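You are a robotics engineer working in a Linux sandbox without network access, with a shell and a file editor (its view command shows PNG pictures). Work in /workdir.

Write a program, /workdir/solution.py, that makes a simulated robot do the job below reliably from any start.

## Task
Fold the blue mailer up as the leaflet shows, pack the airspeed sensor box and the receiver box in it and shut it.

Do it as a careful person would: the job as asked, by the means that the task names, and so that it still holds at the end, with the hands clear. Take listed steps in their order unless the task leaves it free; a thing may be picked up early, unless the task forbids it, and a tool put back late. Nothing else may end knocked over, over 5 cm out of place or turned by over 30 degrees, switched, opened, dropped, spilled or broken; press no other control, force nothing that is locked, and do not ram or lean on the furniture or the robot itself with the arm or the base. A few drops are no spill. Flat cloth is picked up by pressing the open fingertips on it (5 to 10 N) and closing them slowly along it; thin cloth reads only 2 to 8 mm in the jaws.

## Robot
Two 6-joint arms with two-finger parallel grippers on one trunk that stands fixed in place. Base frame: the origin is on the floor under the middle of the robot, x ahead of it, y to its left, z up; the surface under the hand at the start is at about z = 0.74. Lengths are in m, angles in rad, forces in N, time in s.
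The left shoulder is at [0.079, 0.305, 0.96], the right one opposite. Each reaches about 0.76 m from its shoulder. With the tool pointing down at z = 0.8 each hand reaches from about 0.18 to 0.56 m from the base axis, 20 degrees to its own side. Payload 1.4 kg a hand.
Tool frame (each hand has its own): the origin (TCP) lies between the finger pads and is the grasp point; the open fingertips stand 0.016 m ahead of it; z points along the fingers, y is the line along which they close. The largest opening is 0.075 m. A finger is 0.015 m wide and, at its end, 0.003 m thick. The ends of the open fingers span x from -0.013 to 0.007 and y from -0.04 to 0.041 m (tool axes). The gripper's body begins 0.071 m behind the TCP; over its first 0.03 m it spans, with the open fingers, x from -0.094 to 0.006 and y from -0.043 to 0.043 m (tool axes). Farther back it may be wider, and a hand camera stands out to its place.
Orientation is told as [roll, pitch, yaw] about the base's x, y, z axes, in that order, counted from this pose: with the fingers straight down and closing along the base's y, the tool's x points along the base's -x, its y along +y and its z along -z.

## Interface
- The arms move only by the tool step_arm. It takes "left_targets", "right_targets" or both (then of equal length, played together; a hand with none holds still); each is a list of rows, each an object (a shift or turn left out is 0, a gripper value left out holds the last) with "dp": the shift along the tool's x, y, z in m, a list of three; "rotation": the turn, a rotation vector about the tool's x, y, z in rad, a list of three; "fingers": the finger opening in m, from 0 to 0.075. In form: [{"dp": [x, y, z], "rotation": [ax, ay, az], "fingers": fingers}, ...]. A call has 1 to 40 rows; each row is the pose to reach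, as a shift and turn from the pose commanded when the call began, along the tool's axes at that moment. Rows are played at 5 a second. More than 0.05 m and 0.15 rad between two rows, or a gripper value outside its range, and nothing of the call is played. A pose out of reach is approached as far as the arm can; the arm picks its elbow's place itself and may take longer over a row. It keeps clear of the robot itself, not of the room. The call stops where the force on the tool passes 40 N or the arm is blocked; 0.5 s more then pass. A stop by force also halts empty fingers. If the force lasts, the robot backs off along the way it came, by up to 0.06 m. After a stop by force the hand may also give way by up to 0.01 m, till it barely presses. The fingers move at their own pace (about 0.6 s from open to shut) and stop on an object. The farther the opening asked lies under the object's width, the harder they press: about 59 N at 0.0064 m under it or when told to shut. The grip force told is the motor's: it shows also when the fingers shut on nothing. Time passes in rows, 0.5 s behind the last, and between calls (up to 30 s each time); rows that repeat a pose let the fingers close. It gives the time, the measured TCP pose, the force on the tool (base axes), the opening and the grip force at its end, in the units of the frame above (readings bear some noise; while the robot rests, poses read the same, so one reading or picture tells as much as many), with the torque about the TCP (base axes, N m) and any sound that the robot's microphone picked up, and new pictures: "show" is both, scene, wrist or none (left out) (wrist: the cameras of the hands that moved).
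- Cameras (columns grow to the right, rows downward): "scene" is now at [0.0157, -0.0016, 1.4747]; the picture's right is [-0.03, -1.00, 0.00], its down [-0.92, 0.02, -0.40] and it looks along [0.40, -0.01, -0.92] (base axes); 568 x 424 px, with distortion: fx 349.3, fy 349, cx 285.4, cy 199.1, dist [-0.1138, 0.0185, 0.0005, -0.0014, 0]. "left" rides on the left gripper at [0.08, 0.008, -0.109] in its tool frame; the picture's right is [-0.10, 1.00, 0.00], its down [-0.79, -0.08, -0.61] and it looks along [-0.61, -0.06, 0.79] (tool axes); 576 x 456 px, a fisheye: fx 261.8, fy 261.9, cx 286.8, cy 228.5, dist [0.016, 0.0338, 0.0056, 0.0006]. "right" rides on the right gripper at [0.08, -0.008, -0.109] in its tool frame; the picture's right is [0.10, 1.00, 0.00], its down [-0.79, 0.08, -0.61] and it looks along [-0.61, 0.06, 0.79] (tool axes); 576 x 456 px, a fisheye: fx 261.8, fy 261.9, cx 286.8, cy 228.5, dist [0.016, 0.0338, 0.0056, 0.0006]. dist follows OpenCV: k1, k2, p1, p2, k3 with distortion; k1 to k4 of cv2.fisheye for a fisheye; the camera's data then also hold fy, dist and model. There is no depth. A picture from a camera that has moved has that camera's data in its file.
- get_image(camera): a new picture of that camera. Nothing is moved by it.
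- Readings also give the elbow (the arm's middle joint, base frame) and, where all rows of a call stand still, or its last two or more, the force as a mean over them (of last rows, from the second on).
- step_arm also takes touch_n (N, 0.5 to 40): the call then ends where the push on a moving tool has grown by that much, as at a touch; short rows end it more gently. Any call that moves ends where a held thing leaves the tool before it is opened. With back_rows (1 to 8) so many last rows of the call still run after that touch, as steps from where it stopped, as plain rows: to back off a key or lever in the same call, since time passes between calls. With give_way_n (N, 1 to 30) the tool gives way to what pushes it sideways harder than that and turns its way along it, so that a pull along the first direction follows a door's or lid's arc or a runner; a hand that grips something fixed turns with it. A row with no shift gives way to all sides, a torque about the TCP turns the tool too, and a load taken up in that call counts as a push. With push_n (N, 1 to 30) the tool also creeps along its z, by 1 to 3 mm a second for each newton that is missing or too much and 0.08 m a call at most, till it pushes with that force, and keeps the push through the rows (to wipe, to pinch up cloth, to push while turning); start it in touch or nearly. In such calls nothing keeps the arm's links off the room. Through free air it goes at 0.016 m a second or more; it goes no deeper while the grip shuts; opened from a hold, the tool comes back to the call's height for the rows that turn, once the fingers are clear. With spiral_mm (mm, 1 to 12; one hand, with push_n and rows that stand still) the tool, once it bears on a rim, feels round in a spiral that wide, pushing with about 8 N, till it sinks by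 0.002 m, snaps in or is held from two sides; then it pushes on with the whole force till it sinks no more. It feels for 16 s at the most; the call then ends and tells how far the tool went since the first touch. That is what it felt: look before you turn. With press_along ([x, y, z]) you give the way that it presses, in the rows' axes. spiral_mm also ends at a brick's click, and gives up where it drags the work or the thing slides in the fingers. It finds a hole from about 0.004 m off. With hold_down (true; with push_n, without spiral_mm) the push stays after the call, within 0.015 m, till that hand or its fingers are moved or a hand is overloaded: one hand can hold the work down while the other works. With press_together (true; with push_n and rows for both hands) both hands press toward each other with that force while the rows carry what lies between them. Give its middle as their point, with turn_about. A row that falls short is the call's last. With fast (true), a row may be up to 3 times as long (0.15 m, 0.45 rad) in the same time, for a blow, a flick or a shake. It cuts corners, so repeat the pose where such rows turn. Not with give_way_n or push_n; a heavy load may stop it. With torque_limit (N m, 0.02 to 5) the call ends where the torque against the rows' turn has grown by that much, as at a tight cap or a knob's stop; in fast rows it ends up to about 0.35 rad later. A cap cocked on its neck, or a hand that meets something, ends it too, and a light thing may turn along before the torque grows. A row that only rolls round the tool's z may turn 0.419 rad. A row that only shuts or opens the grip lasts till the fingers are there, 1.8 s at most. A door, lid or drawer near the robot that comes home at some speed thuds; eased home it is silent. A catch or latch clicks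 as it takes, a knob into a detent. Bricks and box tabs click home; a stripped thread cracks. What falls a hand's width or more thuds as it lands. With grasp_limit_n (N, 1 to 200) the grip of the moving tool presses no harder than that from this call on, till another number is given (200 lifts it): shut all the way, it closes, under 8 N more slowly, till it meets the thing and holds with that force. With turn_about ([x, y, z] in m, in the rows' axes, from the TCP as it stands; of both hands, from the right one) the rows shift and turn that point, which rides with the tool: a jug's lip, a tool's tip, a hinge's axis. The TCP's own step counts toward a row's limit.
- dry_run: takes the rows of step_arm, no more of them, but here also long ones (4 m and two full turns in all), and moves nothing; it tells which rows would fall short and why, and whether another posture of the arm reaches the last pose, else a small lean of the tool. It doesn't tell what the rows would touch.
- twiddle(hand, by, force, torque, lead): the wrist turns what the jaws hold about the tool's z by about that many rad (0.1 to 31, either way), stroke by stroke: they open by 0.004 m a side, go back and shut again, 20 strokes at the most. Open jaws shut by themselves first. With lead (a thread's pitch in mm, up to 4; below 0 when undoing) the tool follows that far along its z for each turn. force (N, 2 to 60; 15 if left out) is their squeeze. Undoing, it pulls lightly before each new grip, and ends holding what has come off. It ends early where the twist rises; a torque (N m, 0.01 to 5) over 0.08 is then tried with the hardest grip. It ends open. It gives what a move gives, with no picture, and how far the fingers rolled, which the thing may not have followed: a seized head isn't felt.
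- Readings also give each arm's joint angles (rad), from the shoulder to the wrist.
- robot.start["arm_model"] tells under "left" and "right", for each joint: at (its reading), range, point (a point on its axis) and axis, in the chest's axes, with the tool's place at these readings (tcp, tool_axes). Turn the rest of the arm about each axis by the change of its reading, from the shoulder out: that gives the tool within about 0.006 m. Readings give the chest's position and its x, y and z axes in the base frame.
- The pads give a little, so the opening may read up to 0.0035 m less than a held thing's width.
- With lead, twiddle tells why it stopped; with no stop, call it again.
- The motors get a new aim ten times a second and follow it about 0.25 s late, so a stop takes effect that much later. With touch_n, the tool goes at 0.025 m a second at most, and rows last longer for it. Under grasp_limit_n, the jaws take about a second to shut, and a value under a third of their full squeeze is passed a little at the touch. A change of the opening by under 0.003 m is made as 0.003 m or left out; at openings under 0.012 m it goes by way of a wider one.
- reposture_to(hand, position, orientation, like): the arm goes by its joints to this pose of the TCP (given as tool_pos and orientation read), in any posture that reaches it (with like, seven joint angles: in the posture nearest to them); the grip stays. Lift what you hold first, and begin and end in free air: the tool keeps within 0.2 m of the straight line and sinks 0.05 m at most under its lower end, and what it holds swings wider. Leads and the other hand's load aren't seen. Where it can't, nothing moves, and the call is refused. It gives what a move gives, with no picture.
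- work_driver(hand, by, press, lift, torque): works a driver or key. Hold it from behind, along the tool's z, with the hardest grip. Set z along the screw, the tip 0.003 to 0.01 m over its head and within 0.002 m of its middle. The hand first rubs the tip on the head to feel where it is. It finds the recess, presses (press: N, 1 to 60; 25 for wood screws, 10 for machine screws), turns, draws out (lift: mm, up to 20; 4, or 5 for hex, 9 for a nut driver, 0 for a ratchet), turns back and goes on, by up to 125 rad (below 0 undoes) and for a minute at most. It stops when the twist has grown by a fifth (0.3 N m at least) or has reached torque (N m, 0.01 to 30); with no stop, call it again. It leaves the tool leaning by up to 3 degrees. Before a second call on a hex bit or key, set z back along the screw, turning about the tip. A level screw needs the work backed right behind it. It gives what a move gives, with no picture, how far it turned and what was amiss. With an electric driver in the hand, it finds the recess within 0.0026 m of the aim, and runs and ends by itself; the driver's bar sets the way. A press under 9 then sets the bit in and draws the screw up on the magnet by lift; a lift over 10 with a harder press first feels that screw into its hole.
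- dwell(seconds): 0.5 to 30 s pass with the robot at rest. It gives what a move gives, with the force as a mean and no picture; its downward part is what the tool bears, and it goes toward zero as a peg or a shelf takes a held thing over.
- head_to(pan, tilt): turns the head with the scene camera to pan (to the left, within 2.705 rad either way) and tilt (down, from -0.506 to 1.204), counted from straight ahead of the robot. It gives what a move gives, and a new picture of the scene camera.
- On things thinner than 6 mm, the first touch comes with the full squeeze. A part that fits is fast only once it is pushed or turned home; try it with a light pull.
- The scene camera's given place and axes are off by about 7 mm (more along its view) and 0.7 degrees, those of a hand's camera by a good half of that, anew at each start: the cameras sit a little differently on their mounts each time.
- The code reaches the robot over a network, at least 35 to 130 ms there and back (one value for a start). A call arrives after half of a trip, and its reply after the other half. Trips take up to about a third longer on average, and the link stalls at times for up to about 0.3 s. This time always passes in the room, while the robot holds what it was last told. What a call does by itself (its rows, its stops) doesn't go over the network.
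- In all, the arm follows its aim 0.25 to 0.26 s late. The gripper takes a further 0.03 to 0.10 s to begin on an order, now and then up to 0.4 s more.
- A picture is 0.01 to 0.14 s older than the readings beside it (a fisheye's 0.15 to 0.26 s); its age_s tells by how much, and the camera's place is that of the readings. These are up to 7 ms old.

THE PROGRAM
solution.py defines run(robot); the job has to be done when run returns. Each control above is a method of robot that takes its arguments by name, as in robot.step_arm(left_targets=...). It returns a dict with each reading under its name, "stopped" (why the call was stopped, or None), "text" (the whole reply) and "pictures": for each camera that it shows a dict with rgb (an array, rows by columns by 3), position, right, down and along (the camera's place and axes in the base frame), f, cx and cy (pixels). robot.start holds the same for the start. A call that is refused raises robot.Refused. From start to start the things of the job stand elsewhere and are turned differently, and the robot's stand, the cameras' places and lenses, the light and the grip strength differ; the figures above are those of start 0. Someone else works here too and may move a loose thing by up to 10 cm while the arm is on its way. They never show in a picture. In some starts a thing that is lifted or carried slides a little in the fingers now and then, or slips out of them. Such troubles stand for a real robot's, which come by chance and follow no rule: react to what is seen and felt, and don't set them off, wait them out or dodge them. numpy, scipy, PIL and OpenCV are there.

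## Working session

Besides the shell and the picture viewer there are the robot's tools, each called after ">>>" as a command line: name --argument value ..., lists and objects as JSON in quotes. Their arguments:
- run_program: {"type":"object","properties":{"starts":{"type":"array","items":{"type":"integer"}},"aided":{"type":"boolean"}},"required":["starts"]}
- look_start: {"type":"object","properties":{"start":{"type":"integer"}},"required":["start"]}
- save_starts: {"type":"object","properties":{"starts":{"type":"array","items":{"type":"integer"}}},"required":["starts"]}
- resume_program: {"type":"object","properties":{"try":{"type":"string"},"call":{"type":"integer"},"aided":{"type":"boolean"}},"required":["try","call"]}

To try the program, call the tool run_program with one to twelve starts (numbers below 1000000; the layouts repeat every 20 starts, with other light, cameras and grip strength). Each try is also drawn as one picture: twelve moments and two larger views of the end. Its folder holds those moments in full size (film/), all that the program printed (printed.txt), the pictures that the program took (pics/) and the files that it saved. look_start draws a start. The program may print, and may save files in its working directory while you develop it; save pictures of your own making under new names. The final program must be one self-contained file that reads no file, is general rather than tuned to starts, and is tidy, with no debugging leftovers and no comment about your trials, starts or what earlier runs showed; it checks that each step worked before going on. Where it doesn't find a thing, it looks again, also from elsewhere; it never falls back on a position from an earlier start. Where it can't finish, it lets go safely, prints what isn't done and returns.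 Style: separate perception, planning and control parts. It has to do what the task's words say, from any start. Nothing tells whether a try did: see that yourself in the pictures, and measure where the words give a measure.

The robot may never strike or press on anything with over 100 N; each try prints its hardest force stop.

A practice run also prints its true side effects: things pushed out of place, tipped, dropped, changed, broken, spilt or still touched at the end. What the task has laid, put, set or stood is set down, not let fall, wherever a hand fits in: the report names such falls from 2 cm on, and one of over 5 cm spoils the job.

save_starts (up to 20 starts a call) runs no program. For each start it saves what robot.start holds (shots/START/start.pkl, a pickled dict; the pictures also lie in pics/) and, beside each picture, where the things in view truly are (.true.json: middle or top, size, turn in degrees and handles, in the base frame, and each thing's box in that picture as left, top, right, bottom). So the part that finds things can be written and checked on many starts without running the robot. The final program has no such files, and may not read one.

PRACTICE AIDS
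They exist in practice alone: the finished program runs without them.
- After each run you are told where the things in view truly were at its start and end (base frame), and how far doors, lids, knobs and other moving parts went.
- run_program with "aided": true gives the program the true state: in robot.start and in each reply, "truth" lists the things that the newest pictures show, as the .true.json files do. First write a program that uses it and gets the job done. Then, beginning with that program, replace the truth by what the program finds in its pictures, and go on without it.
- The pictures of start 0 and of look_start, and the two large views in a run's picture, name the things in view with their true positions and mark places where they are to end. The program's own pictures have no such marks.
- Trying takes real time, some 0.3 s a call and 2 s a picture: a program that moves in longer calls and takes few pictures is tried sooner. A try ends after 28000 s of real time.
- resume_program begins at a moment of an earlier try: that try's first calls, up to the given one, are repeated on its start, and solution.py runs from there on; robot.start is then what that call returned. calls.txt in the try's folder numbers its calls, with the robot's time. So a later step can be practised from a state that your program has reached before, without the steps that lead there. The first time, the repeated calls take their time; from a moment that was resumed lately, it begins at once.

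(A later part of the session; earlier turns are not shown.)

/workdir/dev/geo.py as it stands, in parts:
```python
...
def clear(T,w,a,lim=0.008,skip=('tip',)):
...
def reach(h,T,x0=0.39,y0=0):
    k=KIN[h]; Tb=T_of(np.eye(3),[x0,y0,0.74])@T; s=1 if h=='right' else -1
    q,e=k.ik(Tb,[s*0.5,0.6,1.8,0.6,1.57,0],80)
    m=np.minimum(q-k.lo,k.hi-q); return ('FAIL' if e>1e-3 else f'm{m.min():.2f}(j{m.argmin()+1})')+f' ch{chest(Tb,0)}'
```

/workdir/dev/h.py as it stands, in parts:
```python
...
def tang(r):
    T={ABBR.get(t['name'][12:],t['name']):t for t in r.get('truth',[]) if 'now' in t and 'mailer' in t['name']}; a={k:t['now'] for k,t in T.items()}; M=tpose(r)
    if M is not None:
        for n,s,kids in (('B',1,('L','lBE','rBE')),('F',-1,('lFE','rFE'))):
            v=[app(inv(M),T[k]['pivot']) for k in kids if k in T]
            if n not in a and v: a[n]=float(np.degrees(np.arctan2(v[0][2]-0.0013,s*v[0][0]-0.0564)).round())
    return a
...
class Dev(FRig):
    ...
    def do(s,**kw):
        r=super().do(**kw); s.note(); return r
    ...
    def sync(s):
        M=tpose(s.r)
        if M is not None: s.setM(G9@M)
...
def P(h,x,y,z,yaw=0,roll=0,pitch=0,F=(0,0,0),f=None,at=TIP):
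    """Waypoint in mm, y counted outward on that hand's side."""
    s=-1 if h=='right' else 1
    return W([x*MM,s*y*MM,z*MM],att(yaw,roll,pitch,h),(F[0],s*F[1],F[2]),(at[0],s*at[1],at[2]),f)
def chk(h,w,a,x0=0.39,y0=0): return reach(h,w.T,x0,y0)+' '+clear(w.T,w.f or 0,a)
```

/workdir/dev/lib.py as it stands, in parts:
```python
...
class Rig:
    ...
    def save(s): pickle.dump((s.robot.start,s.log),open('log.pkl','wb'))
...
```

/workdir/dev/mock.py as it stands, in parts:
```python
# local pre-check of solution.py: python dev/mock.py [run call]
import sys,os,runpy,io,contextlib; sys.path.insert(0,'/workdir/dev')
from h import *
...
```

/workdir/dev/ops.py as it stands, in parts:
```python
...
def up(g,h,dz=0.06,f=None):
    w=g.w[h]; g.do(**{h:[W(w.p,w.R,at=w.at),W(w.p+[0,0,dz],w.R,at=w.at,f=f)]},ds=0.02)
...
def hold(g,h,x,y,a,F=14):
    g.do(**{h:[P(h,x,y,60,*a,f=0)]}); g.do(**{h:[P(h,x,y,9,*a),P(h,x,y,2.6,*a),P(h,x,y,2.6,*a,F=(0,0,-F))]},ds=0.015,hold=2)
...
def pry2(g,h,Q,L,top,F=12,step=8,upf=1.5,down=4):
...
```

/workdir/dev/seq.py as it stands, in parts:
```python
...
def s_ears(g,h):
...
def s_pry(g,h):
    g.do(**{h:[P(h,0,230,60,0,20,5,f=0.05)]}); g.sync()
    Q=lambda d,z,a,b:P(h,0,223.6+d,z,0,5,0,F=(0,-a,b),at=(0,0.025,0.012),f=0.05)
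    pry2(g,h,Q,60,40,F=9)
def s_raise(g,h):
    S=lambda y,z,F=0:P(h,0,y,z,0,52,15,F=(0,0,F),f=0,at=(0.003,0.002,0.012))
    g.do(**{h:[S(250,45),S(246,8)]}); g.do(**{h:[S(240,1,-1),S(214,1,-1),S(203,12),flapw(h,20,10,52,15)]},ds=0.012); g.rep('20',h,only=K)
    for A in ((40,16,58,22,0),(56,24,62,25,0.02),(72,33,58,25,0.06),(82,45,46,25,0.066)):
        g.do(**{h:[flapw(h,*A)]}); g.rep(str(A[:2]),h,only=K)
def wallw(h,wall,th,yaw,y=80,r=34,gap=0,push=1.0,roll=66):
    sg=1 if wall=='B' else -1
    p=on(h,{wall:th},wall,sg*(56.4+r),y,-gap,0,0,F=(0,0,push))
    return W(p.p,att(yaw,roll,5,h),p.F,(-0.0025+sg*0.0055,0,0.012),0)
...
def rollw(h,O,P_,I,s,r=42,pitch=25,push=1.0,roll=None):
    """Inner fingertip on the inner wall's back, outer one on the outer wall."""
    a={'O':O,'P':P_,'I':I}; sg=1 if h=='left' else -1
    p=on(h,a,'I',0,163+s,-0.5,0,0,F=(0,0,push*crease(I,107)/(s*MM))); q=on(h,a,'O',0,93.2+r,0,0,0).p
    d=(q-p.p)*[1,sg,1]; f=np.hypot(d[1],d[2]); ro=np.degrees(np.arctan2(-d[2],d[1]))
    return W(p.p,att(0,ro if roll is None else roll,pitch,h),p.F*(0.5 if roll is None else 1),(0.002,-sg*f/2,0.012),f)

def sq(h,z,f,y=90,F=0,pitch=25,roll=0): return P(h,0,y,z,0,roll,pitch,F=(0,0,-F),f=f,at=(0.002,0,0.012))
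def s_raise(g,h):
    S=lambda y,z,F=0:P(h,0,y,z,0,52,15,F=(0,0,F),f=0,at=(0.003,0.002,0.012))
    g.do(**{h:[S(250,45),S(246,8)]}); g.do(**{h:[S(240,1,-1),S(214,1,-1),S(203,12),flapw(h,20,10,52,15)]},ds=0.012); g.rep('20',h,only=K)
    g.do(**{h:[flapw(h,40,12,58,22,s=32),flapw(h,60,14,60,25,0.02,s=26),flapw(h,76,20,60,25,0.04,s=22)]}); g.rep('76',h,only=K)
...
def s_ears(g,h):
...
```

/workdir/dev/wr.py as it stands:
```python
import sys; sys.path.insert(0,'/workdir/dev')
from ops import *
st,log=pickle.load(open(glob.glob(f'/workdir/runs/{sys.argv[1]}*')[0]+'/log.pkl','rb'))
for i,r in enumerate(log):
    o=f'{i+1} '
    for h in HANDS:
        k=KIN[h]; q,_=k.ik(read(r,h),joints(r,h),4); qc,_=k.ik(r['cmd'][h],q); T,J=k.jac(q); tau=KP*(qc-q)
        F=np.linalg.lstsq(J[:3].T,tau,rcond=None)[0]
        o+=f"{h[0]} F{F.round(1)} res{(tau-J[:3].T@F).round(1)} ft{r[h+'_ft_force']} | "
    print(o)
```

```bash
cd /workdir; python - <<'E'
import pickle
for run in ('061','062'):
    st,log=pickle.load(open(f'runs/{run}_start9/log.pkl','rb'))
    for i,r in enumerate(log):
        L=[l for l in r['text'].split('\n') if not l.startswith(('left','right','chest','time','head'))]
        print(run,i,L,[k for k in r if k not in log[0]])
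print(list(log[0].keys()))
E
cat > solution.py <<'E'
import sys; sys.path.insert(0,'/workdir/dev')
from seq import *
def run(robot):
    g=Dev(robot,'062',97); h='right'; K=('rO','rP','rI','B','F')
    def rep(t): g.rep(t+f" ft{g.r[h+'_ft_force']}"+str([l for l in g.r['text'].split('\n') if not l.startswith(('left','right','chest','time','head'))]),h,only=K)
    try:
        T=lambda z,F=0:P(h,0,88,z,0,0,5,F=(0,0,-F),f=0,at=(-0.002,0,0.012))
        g.do(right=[T(90)],hold=3)
        for F in (5,10,16,24):
            g.do(right=[T(70),T(66,F)],hold=3,ds=0.01); rep(f'{F}')
        g.do(right=[T(68),T(90)],show='wrist'); rep('up')
    finally: g.save()
E
python dev/mock.py
```

```text
061 0 [] []
061 1 [] ['left_mean force', 'right_mean force']
061 2 [] ['left_mean force', 'right_mean force']
061 3 [] ['left_mean force', 'right_mean force']
061 4 [] ['left_mean force', 'right_mean force']
061 5 [] ['left_mean force', 'right_mean force']
061 6 [] ['left_mean force', 'right_mean force']
061 7 [] ['left_mean force', 'right_mean force']
061 8 [] ['left_mean force', 'right_mean force']
062 0 [] []
062 1 [] []
062 2 [] []
062 3 [] []
062 4 [] []
062 5 [] []
['stopped', 'text', 'time', 'left_tool_pos', 'left_orientation', 'left_ft_force', 'left_mean force', 'left_wrist_torque', 'left_gripper_width', 'left_finger_force', 'left_joint angles', 'left_elbow', 'right_tool_pos', 'right_orientation', 'right_ft_force', 'right_mean force', 'right_wrist_torque', 'right_gripper_width', 'right_finger_force', 'right_joint angles', 'right_elbow', "right joints allow a turn about the tool's z of", 'chest position', 'chest axes', 'head pan, tilt', 'truth', 'pictures', 'cmd', 'tag']
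mock ok 6 calls 353 s
```

>>> resume_program --try "062_start9" --call 97 --aided true

```text
start 9: the program ran to its end; ended at 353 s after 6 calls; force stops 0; side effects: spares is still touched; spares right dust is still touched; picture: runs/063_start9/film.png
truly, at the start (base frame, m): blue mailer middle [0.315, -0.036, 0.741], turned -68.0 degrees; airspeed sensor box middle [0.467, 0.218, 0.749], turned -48.0 degrees; blue mailer inside top [0.319, -0.035, 0.743], turned -68.0 degrees; receiver box middle [0.572, -0.236, 0.749], turned -75.0 degrees; carbon tube middle [0.367, 0.462, 0.759], turned 0.0 degrees; spruce stringer middle [0.367, 0.422, 0.758], turned 0.0 degrees; leading edge strip middle [0.367, 0.375, 0.765], turned 0.0 degrees; battery pack middle [0.357, -0.465, 0.75], turned -86.0 degrees; strip holder middle [0.367, 0.38, 0.75], turned -90.0 degrees; trailing edge strip middle [0.367, 0.312, 0.76], turned 0.0 degrees; clamp bar middle [0.337, -0.615, 0.746], turned -90.0 degrees; autopilot middle [0.462, -0.465, 0.748], turned -180.0 degrees; satellite antenna middle [0.552, -0.465, 0.773], turned -90.0 degrees; peg strip middle [0.337, -0.765, 0.749], turned -90.0 degrees; blue mailer right inner wall middle [0.387, -0.217, 0.741], turned to 0.0 degrees (shut 90.0, open 0.0); antenna holder middle [0.552, -0.465, 0.75], turned -90.0 degrees
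truly, at the end (base frame, m): blue mailer middle [0.404, -0.003, 0.741], turned -90.0 degrees; airspeed sensor box middle [0.49, 0.224, 0.749], turned -59.0 degrees; blue mailer inside top [0.408, -0.003, 0.743], turned -90.0 degrees; receiver box middle [0.577, -0.218, 0.749], turned -75.0 degrees; blue mailer right wall top middle [0.405, -0.093, 0.805], turned to 77.9 degrees (shut 90.0, open 0.0); blue mailer right inner wall middle [0.405, -0.089, 0.775], turned to 101.3 degrees (shut 90.0, open 0.0); blue mailer right outer wall middle [0.405, -0.096, 0.773], turned to 89.7 degrees (shut 90.0, open 0.0); blue mailer left outer wall middle [0.403, 0.122, 0.742], turned to 0.0 degrees (shut 90.0, open 0.0); blue mailer left back ear middle [0.464, 0.113, 0.771], turned to -0.9 degrees (shut 90.0, open 0.0); blue mailer right front ear middle [0.37, -0.093, 0.774], turned to 89.8 degrees (shut 90.0, open 0.0); blue mailer back wall middle [0.465, -0.002, 0.773], turned to 82.8 degrees (shut 90.0, open 0.0); blue mailer right back ear middle [0.44, -0.092, 0.775], turned to 89.9 degrees (shut 90.0, open 0.0); blue mailer right lid wing middle [0.48, -0.107, 0.858], turned to 0.7 degrees (shut 90.0, open 0.0); blue mailer left front ear middle [0.343, 0.112, 0.771], turned to -1.0 degrees (shut 90.0, open 0.0); blue mailer front wall middle [0.344, -0.003, 0.772], turned to 83.0 degrees (shut 90.0, open 0.0); blue mailer left wall top middle [0.403, 0.157, 0.742], turned to -0.1 degrees (shut 90.0, open 0.0)
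truly, parts that move: blue mailer right inner wall turns from 90 (shut) to 0 (open) degrees: 0 at the start, 0 to 110.6 on the way, 101.3 at the end; blue mailer right outer wall turns from 90 (shut) to 0 (open) degrees: 89.9 at the start, 89.6 to 89.9 on the way, 89.7 at the end; blue mailer right wall top turns from 90 (shut) to 0 (open) degrees: 69.4 at the start, 69.4 to 77.9 on the way, 77.9 at the end; blue mailer right back ear turns from 90 (shut) to 0 (open) degrees: 89.5 at the start, 89.5 to 90 on the way, 89.9 at the end; blue mailer right front ear turns from 90 (shut) to 0 (open) degrees: 89.5 at the start, 89.5 to 89.8 on the way, 89.8 at the end; blue mailer left outer wall turns from 90 (shut) to 0 (open) degrees: 0 at the start, 0 to 0 on the way, 0 at the end; blue mailer left back ear turns from 90 (shut) to 0 (open) degrees: -0.9 at the start, -0.9 to -0.9 on the way, -0.9 at the end; blue mailer back wall turns from 90 (shut) to 0 (open) degrees: 83.6 at the start, 82.6 to 83.6 on the way, 82.8 at the end
99 5 ft[0.9, -0.8, 4.9][] err [ 1.5 -1.6  0.9] B=83 F=83 rI=103 rO=90 rP=76 box 0,0,0.0
100 10 ft[1.5, 0.3, 10.2][] err [-1.4 -2.5  0.1] B=83 F=83 rI=103 rO=90 rP=76 box 0,0,0.0
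101 16 ft[0.8, 1.0, 15.2][] err [-3.3 -3.1 -0.3] B=83 F=83 rI=102 rO=90 rP=77 box 0,0,0.0
102 24 ft[-0.1, 0.3, 22.8][] err [-5.5 -4.1 -1.2] B=83 F=83 rI=101 rO=90 rP=78 box 0,0,0.0
103 up ft[-0.5, -0.1, -0.5][] err [-5.  -3.  -3.8] B=83 F=83 rI=101 rO=90 rP=78 box 0,0,0.0
```

```bash
cd /workdir; cat > solution.py <<'E'
import sys; sys.path.insert(0,'/workdir/dev')
from seq import *
def run(robot):
    g=Dev(robot,'063',103); h='right'; K=('rO','rP','rI','B','F')
    def rep(t): g.rep(t+f" ft{g.r[h+'_ft_force']}"+str([l for l in g.r['text'].split('\n') if not l.startswith(('left','right','chest','time','head'))]),h,only=K)
    try:
        g.do(right=[P(h,-20,130,110,0,20,10),P(h,20,190,80,10,55,5),P(h,75,170,40,12,62,5)])
        for wall,yaw,y in (('B',12,80),('F',-18,80)):
            w=wallw(h,wall,78,yaw,y,gap=12,push=0); e=wallw(h,wall,80,yaw,y,gap=8,push=0)
            g.do(**{h:[W(w.p+[0,-0.075,0.0],w.R,at=w.at),w,wallw(h,wall,92,yaw,y,push=5)]},ds=0.02,hold=3); rep('push')
            g.do(**{h:[e,W(e.p+[0,-0.075,0],e.R,at=e.at)]},ds=0.02); rep('off')
        T=lambda z,F=0:P(h,-10,86,z,0,0,15,F=(0,0,-F),f=0,at=(0.002,0,0.012))
        g.do(right=[P(h,-40,150,100,0,30,10),T(90)],hold=3)
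        for F in (5,12,24):
            g.do(right=[T(70),T(66,F)],hold=3,ds=0.01); rep(f'{F}')
        g.do(right=[T(68),T(90)],show='wrist'); rep('up')
    finally: g.save()
E
python dev/mock.py
```

```text
mock ok 10 calls 381 s
```

>>> resume_program --try "063_start9" --call 103 --aided true

```text
start 9: the program ran to its end; ended at 382 s after 10 calls; force stops 0; side effects: spares is still touched; spares flap is still touched; picture: runs/064_start9/film.png
truly, at the start (base frame, m): blue mailer middle [0.315, -0.036, 0.741], turned -68.0 degrees; airspeed sensor box middle [0.467, 0.218, 0.749], turned -48.0 degrees; blue mailer inside top [0.319, -0.035, 0.743], turned -68.0 degrees; receiver box middle [0.572, -0.236, 0.749], turned -75.0 degrees; carbon tube middle [0.367, 0.462, 0.759], turned 0.0 degrees; spruce stringer middle [0.367, 0.422, 0.758], turned 0.0 degrees; leading edge strip middle [0.367, 0.375, 0.765], turned 0.0 degrees; battery pack middle [0.357, -0.465, 0.75], turned -86.0 degrees; strip holder middle [0.367, 0.38, 0.75], turned -90.0 degrees; trailing edge strip middle [0.367, 0.312, 0.76], turned 0.0 degrees; clamp bar middle [0.337, -0.615, 0.746], turned -90.0 degrees; autopilot middle [0.462, -0.465, 0.748], turned -180.0 degrees; satellite antenna middle [0.552, -0.465, 0.773], turned -90.0 degrees; peg strip middle [0.337, -0.765, 0.749], turned -90.0 degrees; blue mailer right inner wall middle [0.387, -0.217, 0.741], turned to 0.0 degrees (shut 90.0, open 0.0); antenna holder middle [0.552, -0.465, 0.75], turned -90.0 degrees
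truly, at the end (base frame, m): blue mailer middle [0.408, 0.0, 0.741], turned -88.0 degrees; airspeed sensor box middle [0.49, 0.224, 0.749], turned -59.0 degrees; blue mailer inside top [0.412, 0.0, 0.743], turned -88.0 degrees; receiver box middle [0.577, -0.218, 0.749], turned -75.0 degrees; blue mailer right wall top middle [0.411, -0.091, 0.805], turned to 80.9 degrees (shut 90.0, open 0.0); blue mailer left back ear middle [0.463, 0.117, 0.772], turned to -0.9 degrees (shut 90.0, open 0.0); blue mailer left outer wall middle [0.403, 0.124, 0.742], turned to 0.0 degrees (shut 90.0, open 0.0); blue mailer right inner wall middle [0.411, -0.087, 0.775], turned to 98.4 degrees (shut 90.0, open 0.0); blue mailer right front ear middle [0.379, -0.092, 0.773], turned to 89.5 degrees (shut 90.0, open 0.0); blue mailer right outer wall middle [0.411, -0.094, 0.773], turned to 89.6 degrees (shut 90.0, open 0.0); blue mailer back wall middle [0.467, 0.002, 0.773], turned to 86.0 degrees (shut 90.0, open 0.0); blue mailer right lid wing middle [0.478, -0.103, 0.859], turned to 1.7 degrees (shut 90.0, open 0.0); blue mailer right back ear middle [0.445, -0.089, 0.773], turned to 89.5 degrees (shut 90.0, open 0.0); blue mailer left front ear middle [0.346, 0.112, 0.772], turned to -1.0 degrees (shut 90.0, open 0.0); blue mailer front wall middle [0.35, -0.003, 0.773], turned to 87.9 degrees (shut 90.0, open 0.0); blue mailer left wall top middle [0.402, 0.159, 0.742], turned to -0.1 degrees (shut 90.0, open 0.0)
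truly, parts that move: blue mailer right inner wall turns from 90 (shut) to 0 (open) degrees: 0 at the start, 0 to 102.9 on the way, 98.4 at the end; blue mailer right wall top turns from 90 (shut) to 0 (open) degrees: 76.3 at the start, 76.3 to 80.9 on the way, 80.9 at the end; blue mailer left outer wall turns from 90 (shut) to 0 (open) degrees: 0 at the start, 0 to 0 on the way, 0 at the end; blue mailer left back ear turns from 90 (shut) to 0 (open) degrees: -0.9 at the start, -0.9 to -0.9 on the way, -0.9 at the end; blue mailer right lid wing turns from 90 (shut) to 0 (open) degrees: 2.1 at the start, 0.2 to 2.1 on the way, 1.7 at the end; blue mailer back wall turns from 90 (shut) to 0 (open) degrees: 83.6 at the start, 82.6 to 87.2 on the way, 86 at the end; blue mailer right outer wall turns from 90 (shut) to 0 (open) degrees: 89.7 at the start, 89.6 to 90.4 on the way, 89.6 at the end; blue mailer right front ear turns from 90 (shut) to 0 (open) degrees: 89.5 at the start, 89.5 to 90.1 on the way, 89.5 at the end
105 push ft[3.9, -0.7, -0.2][] err [-4.8 -1.2 -6.8] B=87 F=83 rI=101 rO=90 rP=78 box -4,2,-2.9
106 off ft[-1.0, 0.6, 0.3][] err [-1.  -0.3  1. ] B=86 F=83 rI=101 rO=90 rP=78 box -4,2,-2.9
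107 push ft[-5.3, -3.0, 1.3][] err [-0.4 -5.6 -2.5] B=84 F=86 rI=102 rO=90 rP=77 box 4,2,1.5
108 off ft[0.5, 0.5, 0.4][] err [-2.2 -0.7 -1.2] B=84 F=86 rI=102 rO=90 rP=77 box 4,2,1.5
!! 7  ['heard: click, click']
110 5 ft[1.3, 0.3, 6.0]['heard: click, click'] err [-1.4 -2.3  1.1] B=86 F=88 rI=99 rO=90 rP=81 box 4,2,1.5
111 12 ft[0.2, -0.1, 13.1][] err [-2.7 -2.8  0.2] B=86 F=88 rI=99 rO=90 rP=81 box 4,2,1.5
112 24 ft[-0.8, -0.2, 22.6][] err [-4.3 -4.  -1.8] B=86 F=88 rI=98 rO=90 rP=81 box 4,2,1.5
113 up ft[2.6, 0.7, -1.6][] err [-1.7 -1.9 -2. ] B=86 F=88 rI=98 rO=90 rP=81 box 4,2,1.5
```

```bash
cd /workdir
cat >> dev/seq.py <<'E'
def rp(g,h,t,only=K): g.rep(t+f" w{g.r[h+'_gripper_width']*1e3:.1f} ft{g.r[h+'_ft_force']}",h,only=only)
def s_roll(g,h):
    k=[h[0]+n for n in 'OPI']+['B','F',h[0]+'BE',h[0]+'FE']
    g.do(**{h:[rollw(h,*A,r=36,push=2) for A in ((88,50,14,22),(88,75,20,22))]}); rp(g,h,'a',k)
    g.do(**{h:[rollw(h,*A,r=36,push=2) for A in ((88,82,45,27),(88,86,66,32))]+[sq(h,26,0.024,y=86)]}); rp(g,h,'b',k)
    g.do(**{h:[sq(h,26,0.0,y=88)]},hold=5,grasp_limit_n=35); rp(g,h,'shut',k)
    for i in range(6):
        if g.r[h+'_gripper_width']<0.0105: break
        g.do(**{h:[sq(h,26,0.0,y=90,F=4)]},hold=8); rp(g,h,'more',k)
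    g.do(**{h:[sq(h,26,0.0,F=10)]},hold=5,grasp_limit_n=5); rp(g,h,'5N',k)
    g.do(**{h:[sq(h,20,0.0,F=12)]},hold=5,ds=0.003); rp(g,h,'wipe',k)
    g.do(**{h:[sq(h,30,0.03)]},hold=3,grasp_limit_n=200); g.do(**{h:[sq(h,95,0.03)]}); rp(g,h,'open',k)
def s_click(g,h):
    T=lambda z,F=0:P(h,-10,87,z,0,0,18,F=(0,0,-F),f=0,at=(0.002,0,0.012))
    g.do(**{h:[T(90)]},hold=3); g.do(**{h:[T(70),T(66,10)]},hold=3,ds=0.01); rp(g,h,'press')
    g.do(**{h:[T(68),T(100)]})
E
cat > solution.py <<'E'
import sys; sys.path.insert(0,'/workdir/dev')
from seq import *
def run(robot):
    g=Dev(robot,'064',113); h='left'; o='right'
    try:
        g.sync(); up(g,h,0.1); g.do(left=[P(h,-60,140,120,70,0,25)],right=[P(o,-10,80,110,50,-5,20),P(o,5,42,90,90,-10,22)])
        hold(g,o,5,42,(90,-10,22),F=22); g.sync()
        s_ears(g,h); s_pry(g,h); s_raise(g,h); s_roll(g,h); s_click(g,h)
    finally: g.save()
E
python dev/mock.py; python - <<'E'
import sys; sys.path.insert(0,'dev')
from seq import *
a={'F':86,'B':86,'rO':90,'rP':85,'rI':95,'rBE':90,'rFE':90}
print(chk('right',P('right',5,42,2.6,90,-10,22,f=0),a,0.41))
E
```

```text
mock ok 32 calls 506 s
m1.12(j6) ch178 fin+/base:6 root+/rI:7 root+/rP:7 fin-/base:7 body/rI:7WARN call 10 chest (4, 'left') hands (99,)
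```

>>> resume_program --try "064_start9" --call 113 --aided true

```text
start 9: the program ran to its end; ended at 510 s after 32 calls; force stops 0; side effects: spares is still touched; spares flap is still touched; picture: runs/065_start9/film.png
truly, at the start (base frame, m): blue mailer middle [0.315, -0.036, 0.741], turned -68.0 degrees; airspeed sensor box middle [0.467, 0.218, 0.749], turned -48.0 degrees; blue mailer inside top [0.319, -0.035, 0.743], turned -68.0 degrees; receiver box middle [0.572, -0.236, 0.749], turned -75.0 degrees; carbon tube middle [0.367, 0.462, 0.759], turned 0.0 degrees; spruce stringer middle [0.367, 0.422, 0.758], turned 0.0 degrees; leading edge strip middle [0.367, 0.375, 0.765], turned 0.0 degrees; battery pack middle [0.357, -0.465, 0.75], turned -86.0 degrees; strip holder middle [0.367, 0.38, 0.75], turned -90.0 degrees; trailing edge strip middle [0.367, 0.312, 0.76], turned 0.0 degrees; clamp bar middle [0.337, -0.615, 0.746], turned -90.0 degrees; autopilot middle [0.462, -0.465, 0.748], turned -180.0 degrees; satellite antenna middle [0.552, -0.465, 0.773], turned -90.0 degrees; peg strip middle [0.337, -0.765, 0.749], turned -90.0 degrees; blue mailer right inner wall middle [0.387, -0.217, 0.741], turned to 0.0 degrees (shut 90.0, open 0.0); antenna holder middle [0.552, -0.465, 0.75], turned -90.0 degrees
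truly, at the end (base frame, m): blue mailer middle [0.41, -0.001, 0.741], turned -89.0 degrees; airspeed sensor box middle [0.49, 0.224, 0.749], turned -59.0 degrees; blue mailer right inner wall middle [0.412, -0.087, 0.775], turned to 98.5 degrees (shut 90.0, open 0.0); blue mailer right outer wall middle [0.412, -0.095, 0.773], turned to 89.6 degrees (shut 90.0, open 0.0); blue mailer right back ear middle [0.443, -0.091, 0.772], turned to 89.5 degrees (shut 90.0, open 0.0); blue mailer right front ear middle [0.381, -0.092, 0.771], turned to 89.5 degrees (shut 90.0, open 0.0); blue mailer right wall top middle [0.412, -0.091, 0.805], turned to 80.8 degrees (shut 90.0, open 0.0); blue mailer back wall middle [0.467, 0.0, 0.773], turned to 90.1 degrees (shut 90.0, open 0.0); blue mailer left lid wing middle [0.468, 0.105, 0.86], turned to 0.1 degrees (shut 90.0, open 0.0); blue mailer front wall middle [0.355, -0.002, 0.773], turned to 91.2 degrees (shut 90.0, open 0.0); blue mailer left front ear middle [0.378, 0.09, 0.771], turned to 86.1 degrees (shut 90.0, open 0.0); blue mailer left back ear middle [0.44, 0.091, 0.772], turned to 86.9 degrees (shut 90.0, open 0.0); blue mailer lid middle [0.47, 0.0, 0.859], turned to -3.8 degrees (shut 90.0, open 0.0); blue mailer left outer wall middle [0.408, 0.124, 0.742], turned to 0.0 degrees (shut 90.0, open 0.0); blue mailer right lid wing middle [0.471, -0.105, 0.86], turned to 1.7 degrees (shut 90.0, open 0.0); blue mailer left wall top middle [0.407, 0.159, 0.742], turned to 0.1 degrees (shut 90.0, open 0.0)
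truly, parts that move: blue mailer right inner wall turns from 90 (shut) to 0 (open) degrees: 0 at the start, 0 to 101.9 on the way, 98.5 at the end; blue mailer right wall top turns from 90 (shut) to 0 (open) degrees: 77.9 at the start, 77.3 to 80.9 on the way, 80.8 at the end; blue mailer right outer wall turns from 90 (shut) to 0 (open) degrees: 89.7 at the start, 89.6 to 90.4 on the way, 89.6 at the end; blue mailer left outer wall turns from 90 (shut) to 0 (open) degrees: 0 at the start, 0 to 0.1 on the way, 0 at the end; blue mailer left back ear turns from 90 (shut) to 0 (open) degrees: -0.9 at the start, -0.9 to 162.6 on the way, 86.9 at the end; blue mailer right front ear turns from 90 (shut) to 0 (open) degrees: 89.8 at the start, 89.5 to 90.1 on the way, 89.5 at the end; blue mailer back wall turns from 90 (shut) to 0 (open) degrees: 82.8 at the start, 82.8 to 91.2 on the way, 90.1 at the end; blue mailer right back ear turns from 90 (shut) to 0 (open) degrees: 89.9 at the start, 89.5 to 90.1 on the way, 89.5 at the end
120 140 err [ 7.2 -0.3  5.5] B=88 F=88 L=-1.5 lBE=162 lFE=-1.0 rBE=90 rFE=90 rI=98 rO=90 rP=81 box 0,0,0.0
121 held err [ 7.6 -0.7  5.7] B=88 F=88 L=-1.5 lBE=163 lFE=-1.0 rBE=90 rFE=90 rI=98 rO=90 rP=81 box 0,0,0.0
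122 off err [ 0.4 -0.6 -2. ] B=88 F=88 lBE=98 lFE=-1.0 rBE=90 rFE=90 rI=98 rO=90 rP=81 box 0,0,0.0
124 140 err [-9.2 -3.2 -0.3] B=88 F=89 L=-1.5 lBE=98 lFE=165 rBE=90 rFE=90 rI=98 rO=90 rP=81 box 0,0,0.0
125 held err [-9.8 -3.6 -0.6] B=88 F=89 L=-1.5 lBE=98 lFE=166 rBE=90 rFE=90 rI=98 rO=90 rP=81 box 0,0,0.0
126 off err [ 0.9 -3.1 -1.6] B=88 F=89 lBE=98 lFE=100 rBE=90 rFE=90 rI=98 rO=90 rP=81 box 0,0,0.0
131 F9 step8 lift -0.3 -0.7 err [-0.3  5.3 -3.6] F=89 lI=16 lP=16 rI=98 rO=90 rP=81 box 0,0,-0.2
134 20 err [ 1.5 -0.4 -2.9] B=88 F=89 lBE=98 lFE=100 rBE=90 rFE=90 rI=98 rO=90 rP=81 box 1,-1,-0.5
135 76 err [-0.  -2.5  2.6] B=88 F=89 lBE=98 lFE=100 rBE=90 rFE=90 rI=98 rO=90 rP=81 box 1,-1,-0.5
136 a w41.4 ft[0.2, 1.6, -0.4] err [-2.8  2.2 -6. ] B=88 F=89 lBE=98 lFE=100 box 1,-1,-0.5
137 b w24.5 ft[-0.7, 1.2, 0.2] err [-1.2  1.   0.5] B=88 F=89 lBE=98 lFE=98 box 1,-1,-0.5
138 shut w2.5 ft[-1.0, 1.1, 1.4] err [-0.4 -0.7  0.7] B=88 F=89 lBE=93 lFE=93 box 1,-1,-0.5
139 5N w2.9 ft[0.8, 0.4, 6.7] err [-1.9  0.3 -2.4] B=89 F=90 lBE=90 lFE=90 box 1,-1,-0.5
140 wipe w2.9 ft[0.3, -0.6, 10.4] err [-2.5  0.6 -3.4] B=91 F=91 lBE=90 lFE=90 box 1,-1,-0.5
142 open w29.5 ft[0.2, -0.4, -0.1] err [ 0.6  0.7 -3.1] B=90 F=91 lBE=87 lFE=84 box 1,-1,-0.5
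144 press w0.0 ft[1.8, -0.5, 3.4] err [ -3.5   4.9 -10.9] B=90 F=91 lBE=87 lFE=86 rBE=90 rFE=90 rI=98 rO=90 rP=81 box 1,-1,-0.5
```

```bash
cd /workdir; ls runs/065_start9/film; sed -n 126,137p runs/065_start9/calls.txt | cut -c1-150; python - <<'E'
import sys; sys.path.insert(0,'dev')
from seq import *
st,log=pickle.load(open('runs/065_start9/log.pkl','rb'))
for i,r in enumerate(log[13:23]):
    print(114+13+i,r['time'],r['left_ft_force'],{k:v for k,v in tang(r).items() if k in('lI','lP','lO')})
E
python dev/wr.py 065 | sed -n 17,22p | cut -c1-75
```

```text
00_350s.png
01_371s.png
02_371s.png
03_391s.png
04_391s.png
05_433s.png
06_433s.png
07_470s.png
08_470s.png
09_496s.png
10_496s.png
11_510s.png
126 471.9 s step_arm
127 474.1 s step_arm
128 475.3 s step_arm
129 476.3 s step_arm
130 478.5 s step_arm
131 480.3 s step_arm
132 482.0 s step_arm
133 484.8 s step_arm
134 487.6 s step_arm
135 489.2 s step_arm
136 490.8 s step_arm
137 493.4 s step_arm
127 474.1 [0.0, -0.3, -0.7] {'lI': 0.1, 'lP': -0.1}
128 475.3 [-3.3, 1.4, 0.8] {'lI': 0.1, 'lP': -0.1, 'lO': 0.0}
129 476.3 [-2.2, -0.1, 1.2] {'lI': 0.1, 'lP': -0.1, 'lO': 0.0}
130 478.5 [-0.6, 6.7, 3.4] {'lI': 0.1, 'lP': -0.1, 'lO': 0.0}
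131 480.3 [0.0, 6.4, 1.8] {'lI': 15.8, 'lP': 16.0, 'lO': 0.1}
132 482.0 [3.7, -0.3, -0.3] {'lI': 1.3, 'lP': 1.2, 'lO': 0.0}
133 484.8 [0.2, 0.6, 0.2] {'lI': 1.3, 'lP': 1.2, 'lO': 0.0}
134 487.6 [0.3, -0.9, -0.5] {'lI': -0.0, 'lP': 0.1, 'lO': 0.0}
135 489.2 [-0.2, 0.7, 0.5] {'lO': 0.0, 'lP': 0.1}
136 490.8 [0.2, 1.6, -0.4] {'lO': 0.0, 'lP': 0.1}
17 l F[-0.4 -9.4 -2.6] res[-0.  -0.2  0.3 -0.4 -0.  -0. ] ft[-0.6, 6.7, 3.4
18 l F[-1.1 -7.3  1.1] res[-0.1 -0.3  0.4 -0.5 -0.2  0. ] ft[0.0, 6.4, 1.8]
19 l F[-0.4  1.8  1. ] res[-0.2 -0.1  0.3 -0.3 -0.4  0. ] ft[3.7, -0.3, -0.
20 l F[-0.3  0.8 -1.7] res[-0.1  0.2 -0.1  0.  -0.4 -0. ] ft[0.2, 0.6, 0.2]
21 l F[-1.9  1.5  2.9] res[ 0.  -0.1  0.1 -0.1  0.1 -0.1] ft[0.3, -0.9, -0.
22 l F[ 0.2  0.9 -1.6] res[-0.1  0.2 -0.  -0.3 -0.3  0.1] ft[-0.2, 0.7, 0.5
```

```bash
cd /workdir; cat >> dev/seq.py <<'E'
def s_pry(g,h,top=65,F=10):
    g.do(**{h:[P(h,0,230,60,0,20,5,f=0.07)]}); g.sync()
    Q=lambda d,z,a,b:P(h,0,223.6+d,z,0,5,0,F=(0,-a,b),at=(0,0.035,0.012),f=0.07)
    pry2(g,h,Q,62,top,F=F,step=10); rp(g,h,'rest',('lI','lP','lO','rI','rP','rO'))
E
cat > solution.py <<'E'
import sys; sys.path.insert(0,'/workdir/dev')
from seq import *
def run(robot):
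    g=Dev(robot,'065',126); h='left'; o='right'
    try:
        s_pry(g,h); s_raise(g,h); s_roll(g,h); s_click(g,h)
    finally: g.save()
E
python dev/mock.py
```

```text
mock ok 19 calls 508 s
```

>>> resume_program --try "065_start9" --call 126 --aided true

```text
start 9: the program ran to its end; ended at 510 s after 19 calls; force stops 0; side effects: spares is still touched; picture: runs/066_start9/film.png
truly, at the start (base frame, m): blue mailer middle [0.315, -0.036, 0.741], turned -68.0 degrees; airspeed sensor box middle [0.467, 0.218, 0.749], turned -48.0 degrees; blue mailer inside top [0.319, -0.035, 0.743], turned -68.0 degrees; receiver box middle [0.572, -0.236, 0.749], turned -75.0 degrees; carbon tube middle [0.367, 0.462, 0.759], turned 0.0 degrees; spruce stringer middle [0.367, 0.422, 0.758], turned 0.0 degrees; leading edge strip middle [0.367, 0.375, 0.765], turned 0.0 degrees; battery pack middle [0.357, -0.465, 0.75], turned -86.0 degrees; strip holder middle [0.367, 0.38, 0.75], turned -90.0 degrees; trailing edge strip middle [0.367, 0.312, 0.76], turned 0.0 degrees; clamp bar middle [0.337, -0.615, 0.746], turned -90.0 degrees; autopilot middle [0.462, -0.465, 0.748], turned -180.0 degrees; satellite antenna middle [0.552, -0.465, 0.773], turned -90.0 degrees; peg strip middle [0.337, -0.765, 0.749], turned -90.0 degrees; blue mailer right inner wall middle [0.387, -0.217, 0.741], turned to 0.0 degrees (shut 90.0, open 0.0); antenna holder middle [0.552, -0.465, 0.75], turned -90.0 degrees
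truly, at the end (base frame, m): blue mailer middle [0.421, -0.008, 0.741], turned -96.0 degrees; airspeed sensor box middle [0.508, 0.231, 0.749], turned -57.0 degrees; blue mailer right inner wall middle [0.412, -0.094, 0.775], turned to 98.5 degrees (shut 90.0, open 0.0); blue mailer right outer wall middle [0.412, -0.101, 0.773], turned to 89.6 degrees (shut 90.0, open 0.0); blue mailer right back ear middle [0.444, -0.101, 0.772], turned to 89.5 degrees (shut 90.0, open 0.0); blue mailer right wall top middle [0.412, -0.098, 0.805], turned to 80.8 degrees (shut 90.0, open 0.0); blue mailer back wall middle [0.478, -0.014, 0.773], turned to 88.6 degrees (shut 90.0, open 0.0); blue mailer front wall middle [0.365, -0.002, 0.773], turned to 90.0 degrees (shut 90.0, open 0.0); blue mailer left front ear middle [0.398, 0.088, 0.772], turned to 81.5 degrees (shut 90.0, open 0.0); blue mailer left lid wing middle [0.488, 0.091, 0.86], turned to 9.2 degrees (shut 90.0, open 0.0); blue mailer left back ear middle [0.462, 0.075, 0.772], turned to 97.5 degrees (shut 90.0, open 0.0); blue mailer left outer wall middle [0.433, 0.116, 0.742], turned to 0.3 degrees (shut 90.0, open 0.0); blue mailer lid middle [0.481, -0.014, 0.859], turned to -1.3 degrees (shut 90.0, open 0.0); blue mailer right lid wing middle [0.47, -0.119, 0.86], turned to 1.7 degrees (shut 90.0, open 0.0); blue mailer left wall top middle [0.437, 0.151, 0.742], turned to -0.2 degrees (shut 90.0, open 0.0); blue mailer left inner wall middle [0.44, 0.185, 0.742], turned to -0.3 degrees (shut 90.0, open 0.0)
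truly, parts that move: blue mailer right inner wall turns from 90 (shut) to 0 (open) degrees: 0 at the start, 0 to 98.5 on the way, 98.5 at the end; blue mailer right wall top turns from 90 (shut) to 0 (open) degrees: 80.9 at the start, 80.8 to 80.9 on the way, 80.8 at the end; blue mailer left back ear turns from 90 (shut) to 0 (open) degrees: -0.9 at the start, -0.9 to 162.6 on the way, 97.5 at the end; blue mailer left outer wall turns from 90 (shut) to 0 (open) degrees: 0 at the start, -0.2 to 0.4 on the way, 0.3 at the end; blue mailer right front ear turns from 90 (shut) to 0 (open) degrees: 89.5 at the start, 89.5 to 89.5 on the way, 89.5 at the end; blue mailer right outer wall turns from 90 (shut) to 0 (open) degrees: 89.6 at the start, 89.6 to 89.6 on the way, 89.6 at the end; blue mailer back wall turns from 90 (shut) to 0 (open) degrees: 86 at the start, 86 to 88.6 on the way, 88.6 at the end; blue mailer right lid wing turns from 90 (shut) to 0 (open) degrees: 1.7 at the start, 1.7 to 1.7 on the way, 1.7 at the end
131 F10 step10 lift -1.4 -0.5 err [ -0.9  12.7 -11.8] F=89 lI=-0.5 lP=-0.8 rI=98 rO=90 rP=81 box 11,-8,-6.7 tilt3
132 rest w69.8 ft[0.0, 1.2, -0.2] err [-1.6  0.  -1. ] lI=-0.3 lO=0.4 lP=-0.3 rI=98 rO=90 rP=81 box 11,-8,-7.2
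134 20 err [ 1. -1. -1.] B=89 F=89 lFE=100 lI=-0.3 lO=0.3 rBE=90 rFE=90 rI=98 rO=90 rP=81 box 11,-8,-7.0
135 76 err [-0.7 -2.2  2.3] B=89 F=89 lBE=98 lFE=100 lO=0.3 rBE=90 rFE=90 rI=98 rO=90 rP=81 box 11,-8,-7.0
136 a w41.0 ft[0.5, -0.1, -0.6] err [-2.9  2.4 -5.8] B=89 F=89 lBE=98 lFE=100 lO=0.3 box 11,-8,-7.0
137 b w24.1 ft[1.5, -0.3, 0.2] err [ 0.7 -1.   1.7] B=89 F=89 lBE=98 lFE=91 lI=-0.3 lO=0.3 box 11,-8,-7.0
138 shut w2.2 ft[1.2, 0.7, -0.4] err [ 0.2  0.8 -0.3] B=89 F=89 lBE=98 lFE=84 lI=-0.3 lO=0.3 box 11,-8,-7.0
139 5N w2.9 ft[1.8, -0.9, 7.4] err [-0.1 -1.1 -3.6] B=89 F=91 lBE=98 lFE=83 lI=-0.3 lO=0.3 box 11,-8,-7.0
140 wipe w2.9 ft[0.2, -1.2, 7.8] err [-0.8 -0.6 -3.7] B=89 F=91 lBE=98 lFE=83 lI=-0.3 lO=0.3 box 11,-8,-7.0
142 open w30.2 ft[-0.3, 0.2, -0.7] err [ 0.5  1.  -3.1] B=89 F=89 lBE=98 lFE=81 lO=0.3 box 11,-8,-7.0
144 press w0.0 ft[0.2, 0.2, 8.4] err [-6.2  3.6 -3.7] B=89 F=90 lBE=98 lFE=81 lO=0.3 rBE=90 rFE=90 rI=98 rO=90 rP=81 box 11,-8,-7.2
```

```bash
cd /workdir; cat >> dev/seq.py <<'E'
def s_pry(g,h,top=62,F=10,x=-6):
    g.do(**{h:[P(h,0,230,60,0,20,5,f=0.05)]}); g.sync()
    Q=lambda d,z,a,b:P(h,x,223.6+d,z,0,np.interp(-d,[4,30],[5,24]),0,F=(0,-a,b),at=(0,0.025,0.012),f=0.05)
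    pry2(g,h,Q,62,top,F=F,step=10); rp(g,h,'rest',('lI','lP','lO','rI','rP','rO'))
E
python - <<'E'
import sys; sys.path.insert(0,'dev')
from seq import *
h='left'
for a in (0,30,45,62):
    c,s=cs(a); d=62*c-62
    w=P(h,-6,223.6+d,62*s,0,np.interp(-d,[4,30],[5,24]),0,at=(0,0.025,0.012),f=0.05)
    print(a,reach(h,w.T,0.41),clear(w.T,w.f,{'F':88,'B':88,'lBE':95,'lFE':95,'lP':a/2,'lI':a/2},0.02))
E
python dev/mock.py
```

```text
0 m0.91(j4) ch122 fin+/lI:9 fin-/lI:13 fin-/lP:15 fin-/lO:16
30 m0.83(j4) ch122 fin+/lI:8 root-/lW:15 fin-/lW:16
45 m0.82(j4) ch123 fin+/lI:8 root-/lW:16 fin-/lW:17 body/lW:20
62 m0.83(j4) ch123 fin+/lI:8 root-/lW:14 fin-/lW:14 body/lW:19
mock ok 19 calls 509 s
```

>>> resume_program --try "065_start9" --call 126 --aided true

```text
start 9: the program ran to its end; ended at 525 s after 25 calls; force stops 0; side effects: spares is still touched; picture: runs/067_start9/film.png
truly, at the start (base frame, m): blue mailer middle [0.315, -0.036, 0.741], turned -68.0 degrees; airspeed sensor box middle [0.467, 0.218, 0.749], turned -48.0 degrees; blue mailer inside top [0.319, -0.035, 0.743], turned -68.0 degrees; receiver box middle [0.572, -0.236, 0.749], turned -75.0 degrees; carbon tube middle [0.367, 0.462, 0.759], turned 0.0 degrees; spruce stringer middle [0.367, 0.422, 0.758], turned 0.0 degrees; leading edge strip middle [0.367, 0.375, 0.765], turned 0.0 degrees; battery pack middle [0.357, -0.465, 0.75], turned -86.0 degrees; strip holder middle [0.367, 0.38, 0.75], turned -90.0 degrees; trailing edge strip middle [0.367, 0.312, 0.76], turned 0.0 degrees; clamp bar middle [0.337, -0.615, 0.746], turned -90.0 degrees; autopilot middle [0.462, -0.465, 0.748], turned -180.0 degrees; satellite antenna middle [0.552, -0.465, 0.773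], turned -90.0 degrees; peg strip middle [0.337, -0.765, 0.749], turned -90.0 degrees; blue mailer right inner wall middle [0.387, -0.217, 0.741], turned to 0.0 degrees (shut 90.0, open 0.0); antenna holder middle [0.552, -0.465, 0.75], turned -90.0 degrees
truly, at the end (base frame, m): blue mailer middle [0.41, -0.001, 0.741], turned -89.0 degrees; airspeed sensor box middle [0.49, 0.224, 0.749], turned -59.0 degrees; blue mailer right inner wall middle [0.412, -0.087, 0.775], turned to 98.4 degrees (shut 90.0, open 0.0); blue mailer right outer wall middle [0.412, -0.094, 0.773], turned to 89.6 degrees (shut 90.0, open 0.0); blue mailer left inner wall middle [0.408, 0.106, 0.813], turned to 44.8 degrees (shut 90.0, open 0.0); blue mailer right wall top middle [0.412, -0.091, 0.805], turned to 80.9 degrees (shut 90.0, open 0.0); blue mailer back wall middle [0.468, 0.001, 0.773], turned to 88.2 degrees (shut 90.0, open 0.0); blue mailer left wall top middle [0.407, 0.133, 0.793], turned to 52.2 degrees (shut 90.0, open 0.0); blue mailer left lid wing middle [0.47, 0.106, 0.86], turned to -1.5 degrees (shut 90.0, open 0.0); blue mailer front wall middle [0.353, -0.002, 0.773], turned to 88.9 degrees (shut 90.0, open 0.0); blue mailer left front ear middle [0.376, 0.089, 0.772], turned to 89.2 degrees (shut 90.0, open 0.0); blue mailer left outer wall middle [0.408, 0.113, 0.766], turned to 49.8 degrees (shut 90.0, open 0.0); blue mailer left back ear middle [0.441, 0.09, 0.772], turned to 89.7 degrees (shut 90.0, open 0.0); blue mailer lid middle [0.472, 0.001, 0.859], turned to -1.4 degrees (shut 90.0, open 0.0); blue mailer right lid wing middle [0.473, -0.105, 0.86], turned to 1.7 degrees (shut 90.0, open 0.0); blue mailer tuck flap middle [0.476, 0.001, 0.942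], turned to 0.0 degrees (shut 90.0, open 0.0)
truly, parts that move: blue mailer right inner wall turns from 90 (shut) to 0 (open) degrees: 0 at the start, 0 to 98.4 on the way, 98.4 at the end; blue mailer right outer wall turns from 90 (shut) to 0 (open) degrees: 89.6 at the start, 89.6 to 89.6 on the way, 89.6 at the end; blue mailer left wall top turns from 90 (shut) to 0 (open) degrees: -0.1 at the start, -0.1 to 98.6 on the way, 52.2 at the end; blue mailer left inner wall turns from 90 (shut) to 0 (open) degrees: 0.1 at the start, 0.1 to 75.4 on the way, 44.8 at the end; blue mailer right wall top turns from 90 (shut) to 0 (open) degrees: 80.9 at the start, 80.9 to 80.9 on the way, 80.9 at the end; blue mailer left outer wall turns from 90 (shut) to 0 (open) degrees: 0 at the start, 0 to 90.6 on the way, 49.8 at the end; blue mailer back wall turns from 90 (shut) to 0 (open) degrees: 88.4 at the start, 88.2 to 88.4 on the way, 88.2 at the end; blue mailer front wall turns from 90 (shut) to 0 (open) degrees: 88.9 at the start, 88.9 to 88.9 on the way, 88.9 at the end
131 F10 step10 lift -1.1 -0.5 err [-1.  10.9 -3. ] F=89 lI=40 lP=15 rI=98 rO=90 rP=81 rW=1.7 box 0,0,0.0
132 rest w50.0 ft[-1.5, -0.1, -1.7] err [-0.5  0.6 -0.8] lI=15 lP=0.6 rI=98 rO=90 rP=81 box 0,0,0.0
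134 20 err [ 2.1  1.3 -4.9] B=88 F=89 L=-1.5 lBE=98 lFE=100 lI=26 lO=16 lP=8.8 rI=98 rO=90 rP=81 box 0,0,0.0
135 76 err [ 2.1 -0.9  4. ] B=88 F=89 L=-1.5 lBE=98 lFE=100 lI=26 lO=81 lP=8.7 rI=98 rO=90 rP=81 box 0,0,0.0
136 a w41.0 ft[-1.5, 3.6, 3.0] err [4.3 3.3 3.9] B=88 F=89 lBE=99 lFE=100 lI=42 lO=91 lP=47 box 0,-0,0.0
137 b w24.1 ft[-1.7, 0.6, 4.2] err [ 6.  -3.2 12.1] B=88 F=89 lBE=92 lFE=93 lI=54 lO=90 lP=99 box 0,-0,0.0
138 shut w18.0 ft[-1.9, 1.7, 6.5] err [ 6.6 -3.1 11.7] B=88 F=89 lBE=92 lFE=92 lI=68 lO=90 lP=93 box 0,-0,0.0
139 more w17.6 ft[-2.8, 2.2, 11.4] err [ 6.3 -3.4 10.9] B=88 F=89 lBE=92 lFE=92 lI=71 lO=90 lP=92 box 0,-0,0.0
140 more w17.3 ft[-2.8, 2.8, 11.0] err [ 6.2 -3.4 10.9] B=88 F=89 lBE=92 lFE=92 lI=72 lO=90 lP=91 box 0,-0,0.0
141 more w17.3 ft[-2.2, 2.0, 10.2] err [ 6.1 -3.4 10.9] B=88 F=89 lBE=92 lFE=92 lI=72 lO=90 lP=90 box 0,-0,0.0
142 more w17.3 ft[-2.3, 2.3, 10.3] err [ 6.1 -3.4 10.9] B=88 F=89 lBE=92 lFE=92 lI=73 lO=90 lP=90 box 0,-0,0.0
143 more w17.3 ft[-2.4, 2.7, 10.1] err [ 6.1 -3.4 10.9] B=88 F=89 lBE=92 lFE=92 lI=74 lO=90 lP=89 box 0,-0,0.0
144 more w16.9 ft[-3.5, 3.6, 8.6] err [ 5.8 -3.8 10.9] B=88 F=89 lBE=92 lFE=92 lI=75 lO=90 lP=88 box 0,-0,0.0
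145 5N w17.6 ft[-1.1, 0.8, 12.6] err [ 5.5 -3.4  9.2] B=88 F=89 lBE=92 lFE=92 lI=74 lO=90 lP=89 box 0,-0,0.0
146 wipe w18.7 ft[-3.0, 1.6, 15.6] err [ 5.5 -4.2 10.9] B=88 F=89 lBE=90 lFE=91 lI=73 lO=89 lP=91 box 0,-0,0.0
148 open w30.6 ft[0.4, -0.4, 0.9] err [-1.6  0.2 -1.3] B=88 F=89 lBE=89 lFE=89 lI=45 lO=51 lP=52 box 0,-0,0.0
150 press w0.0 ft[0.0, -1.1, 9.8] err [-1.1 -1.3  1.3] B=88 F=89 L=-1.5 lBE=90 lFE=89 lI=54 lO=50 lP=65 rI=98 rO=90 rP=81 box 0,-0,0.0
```

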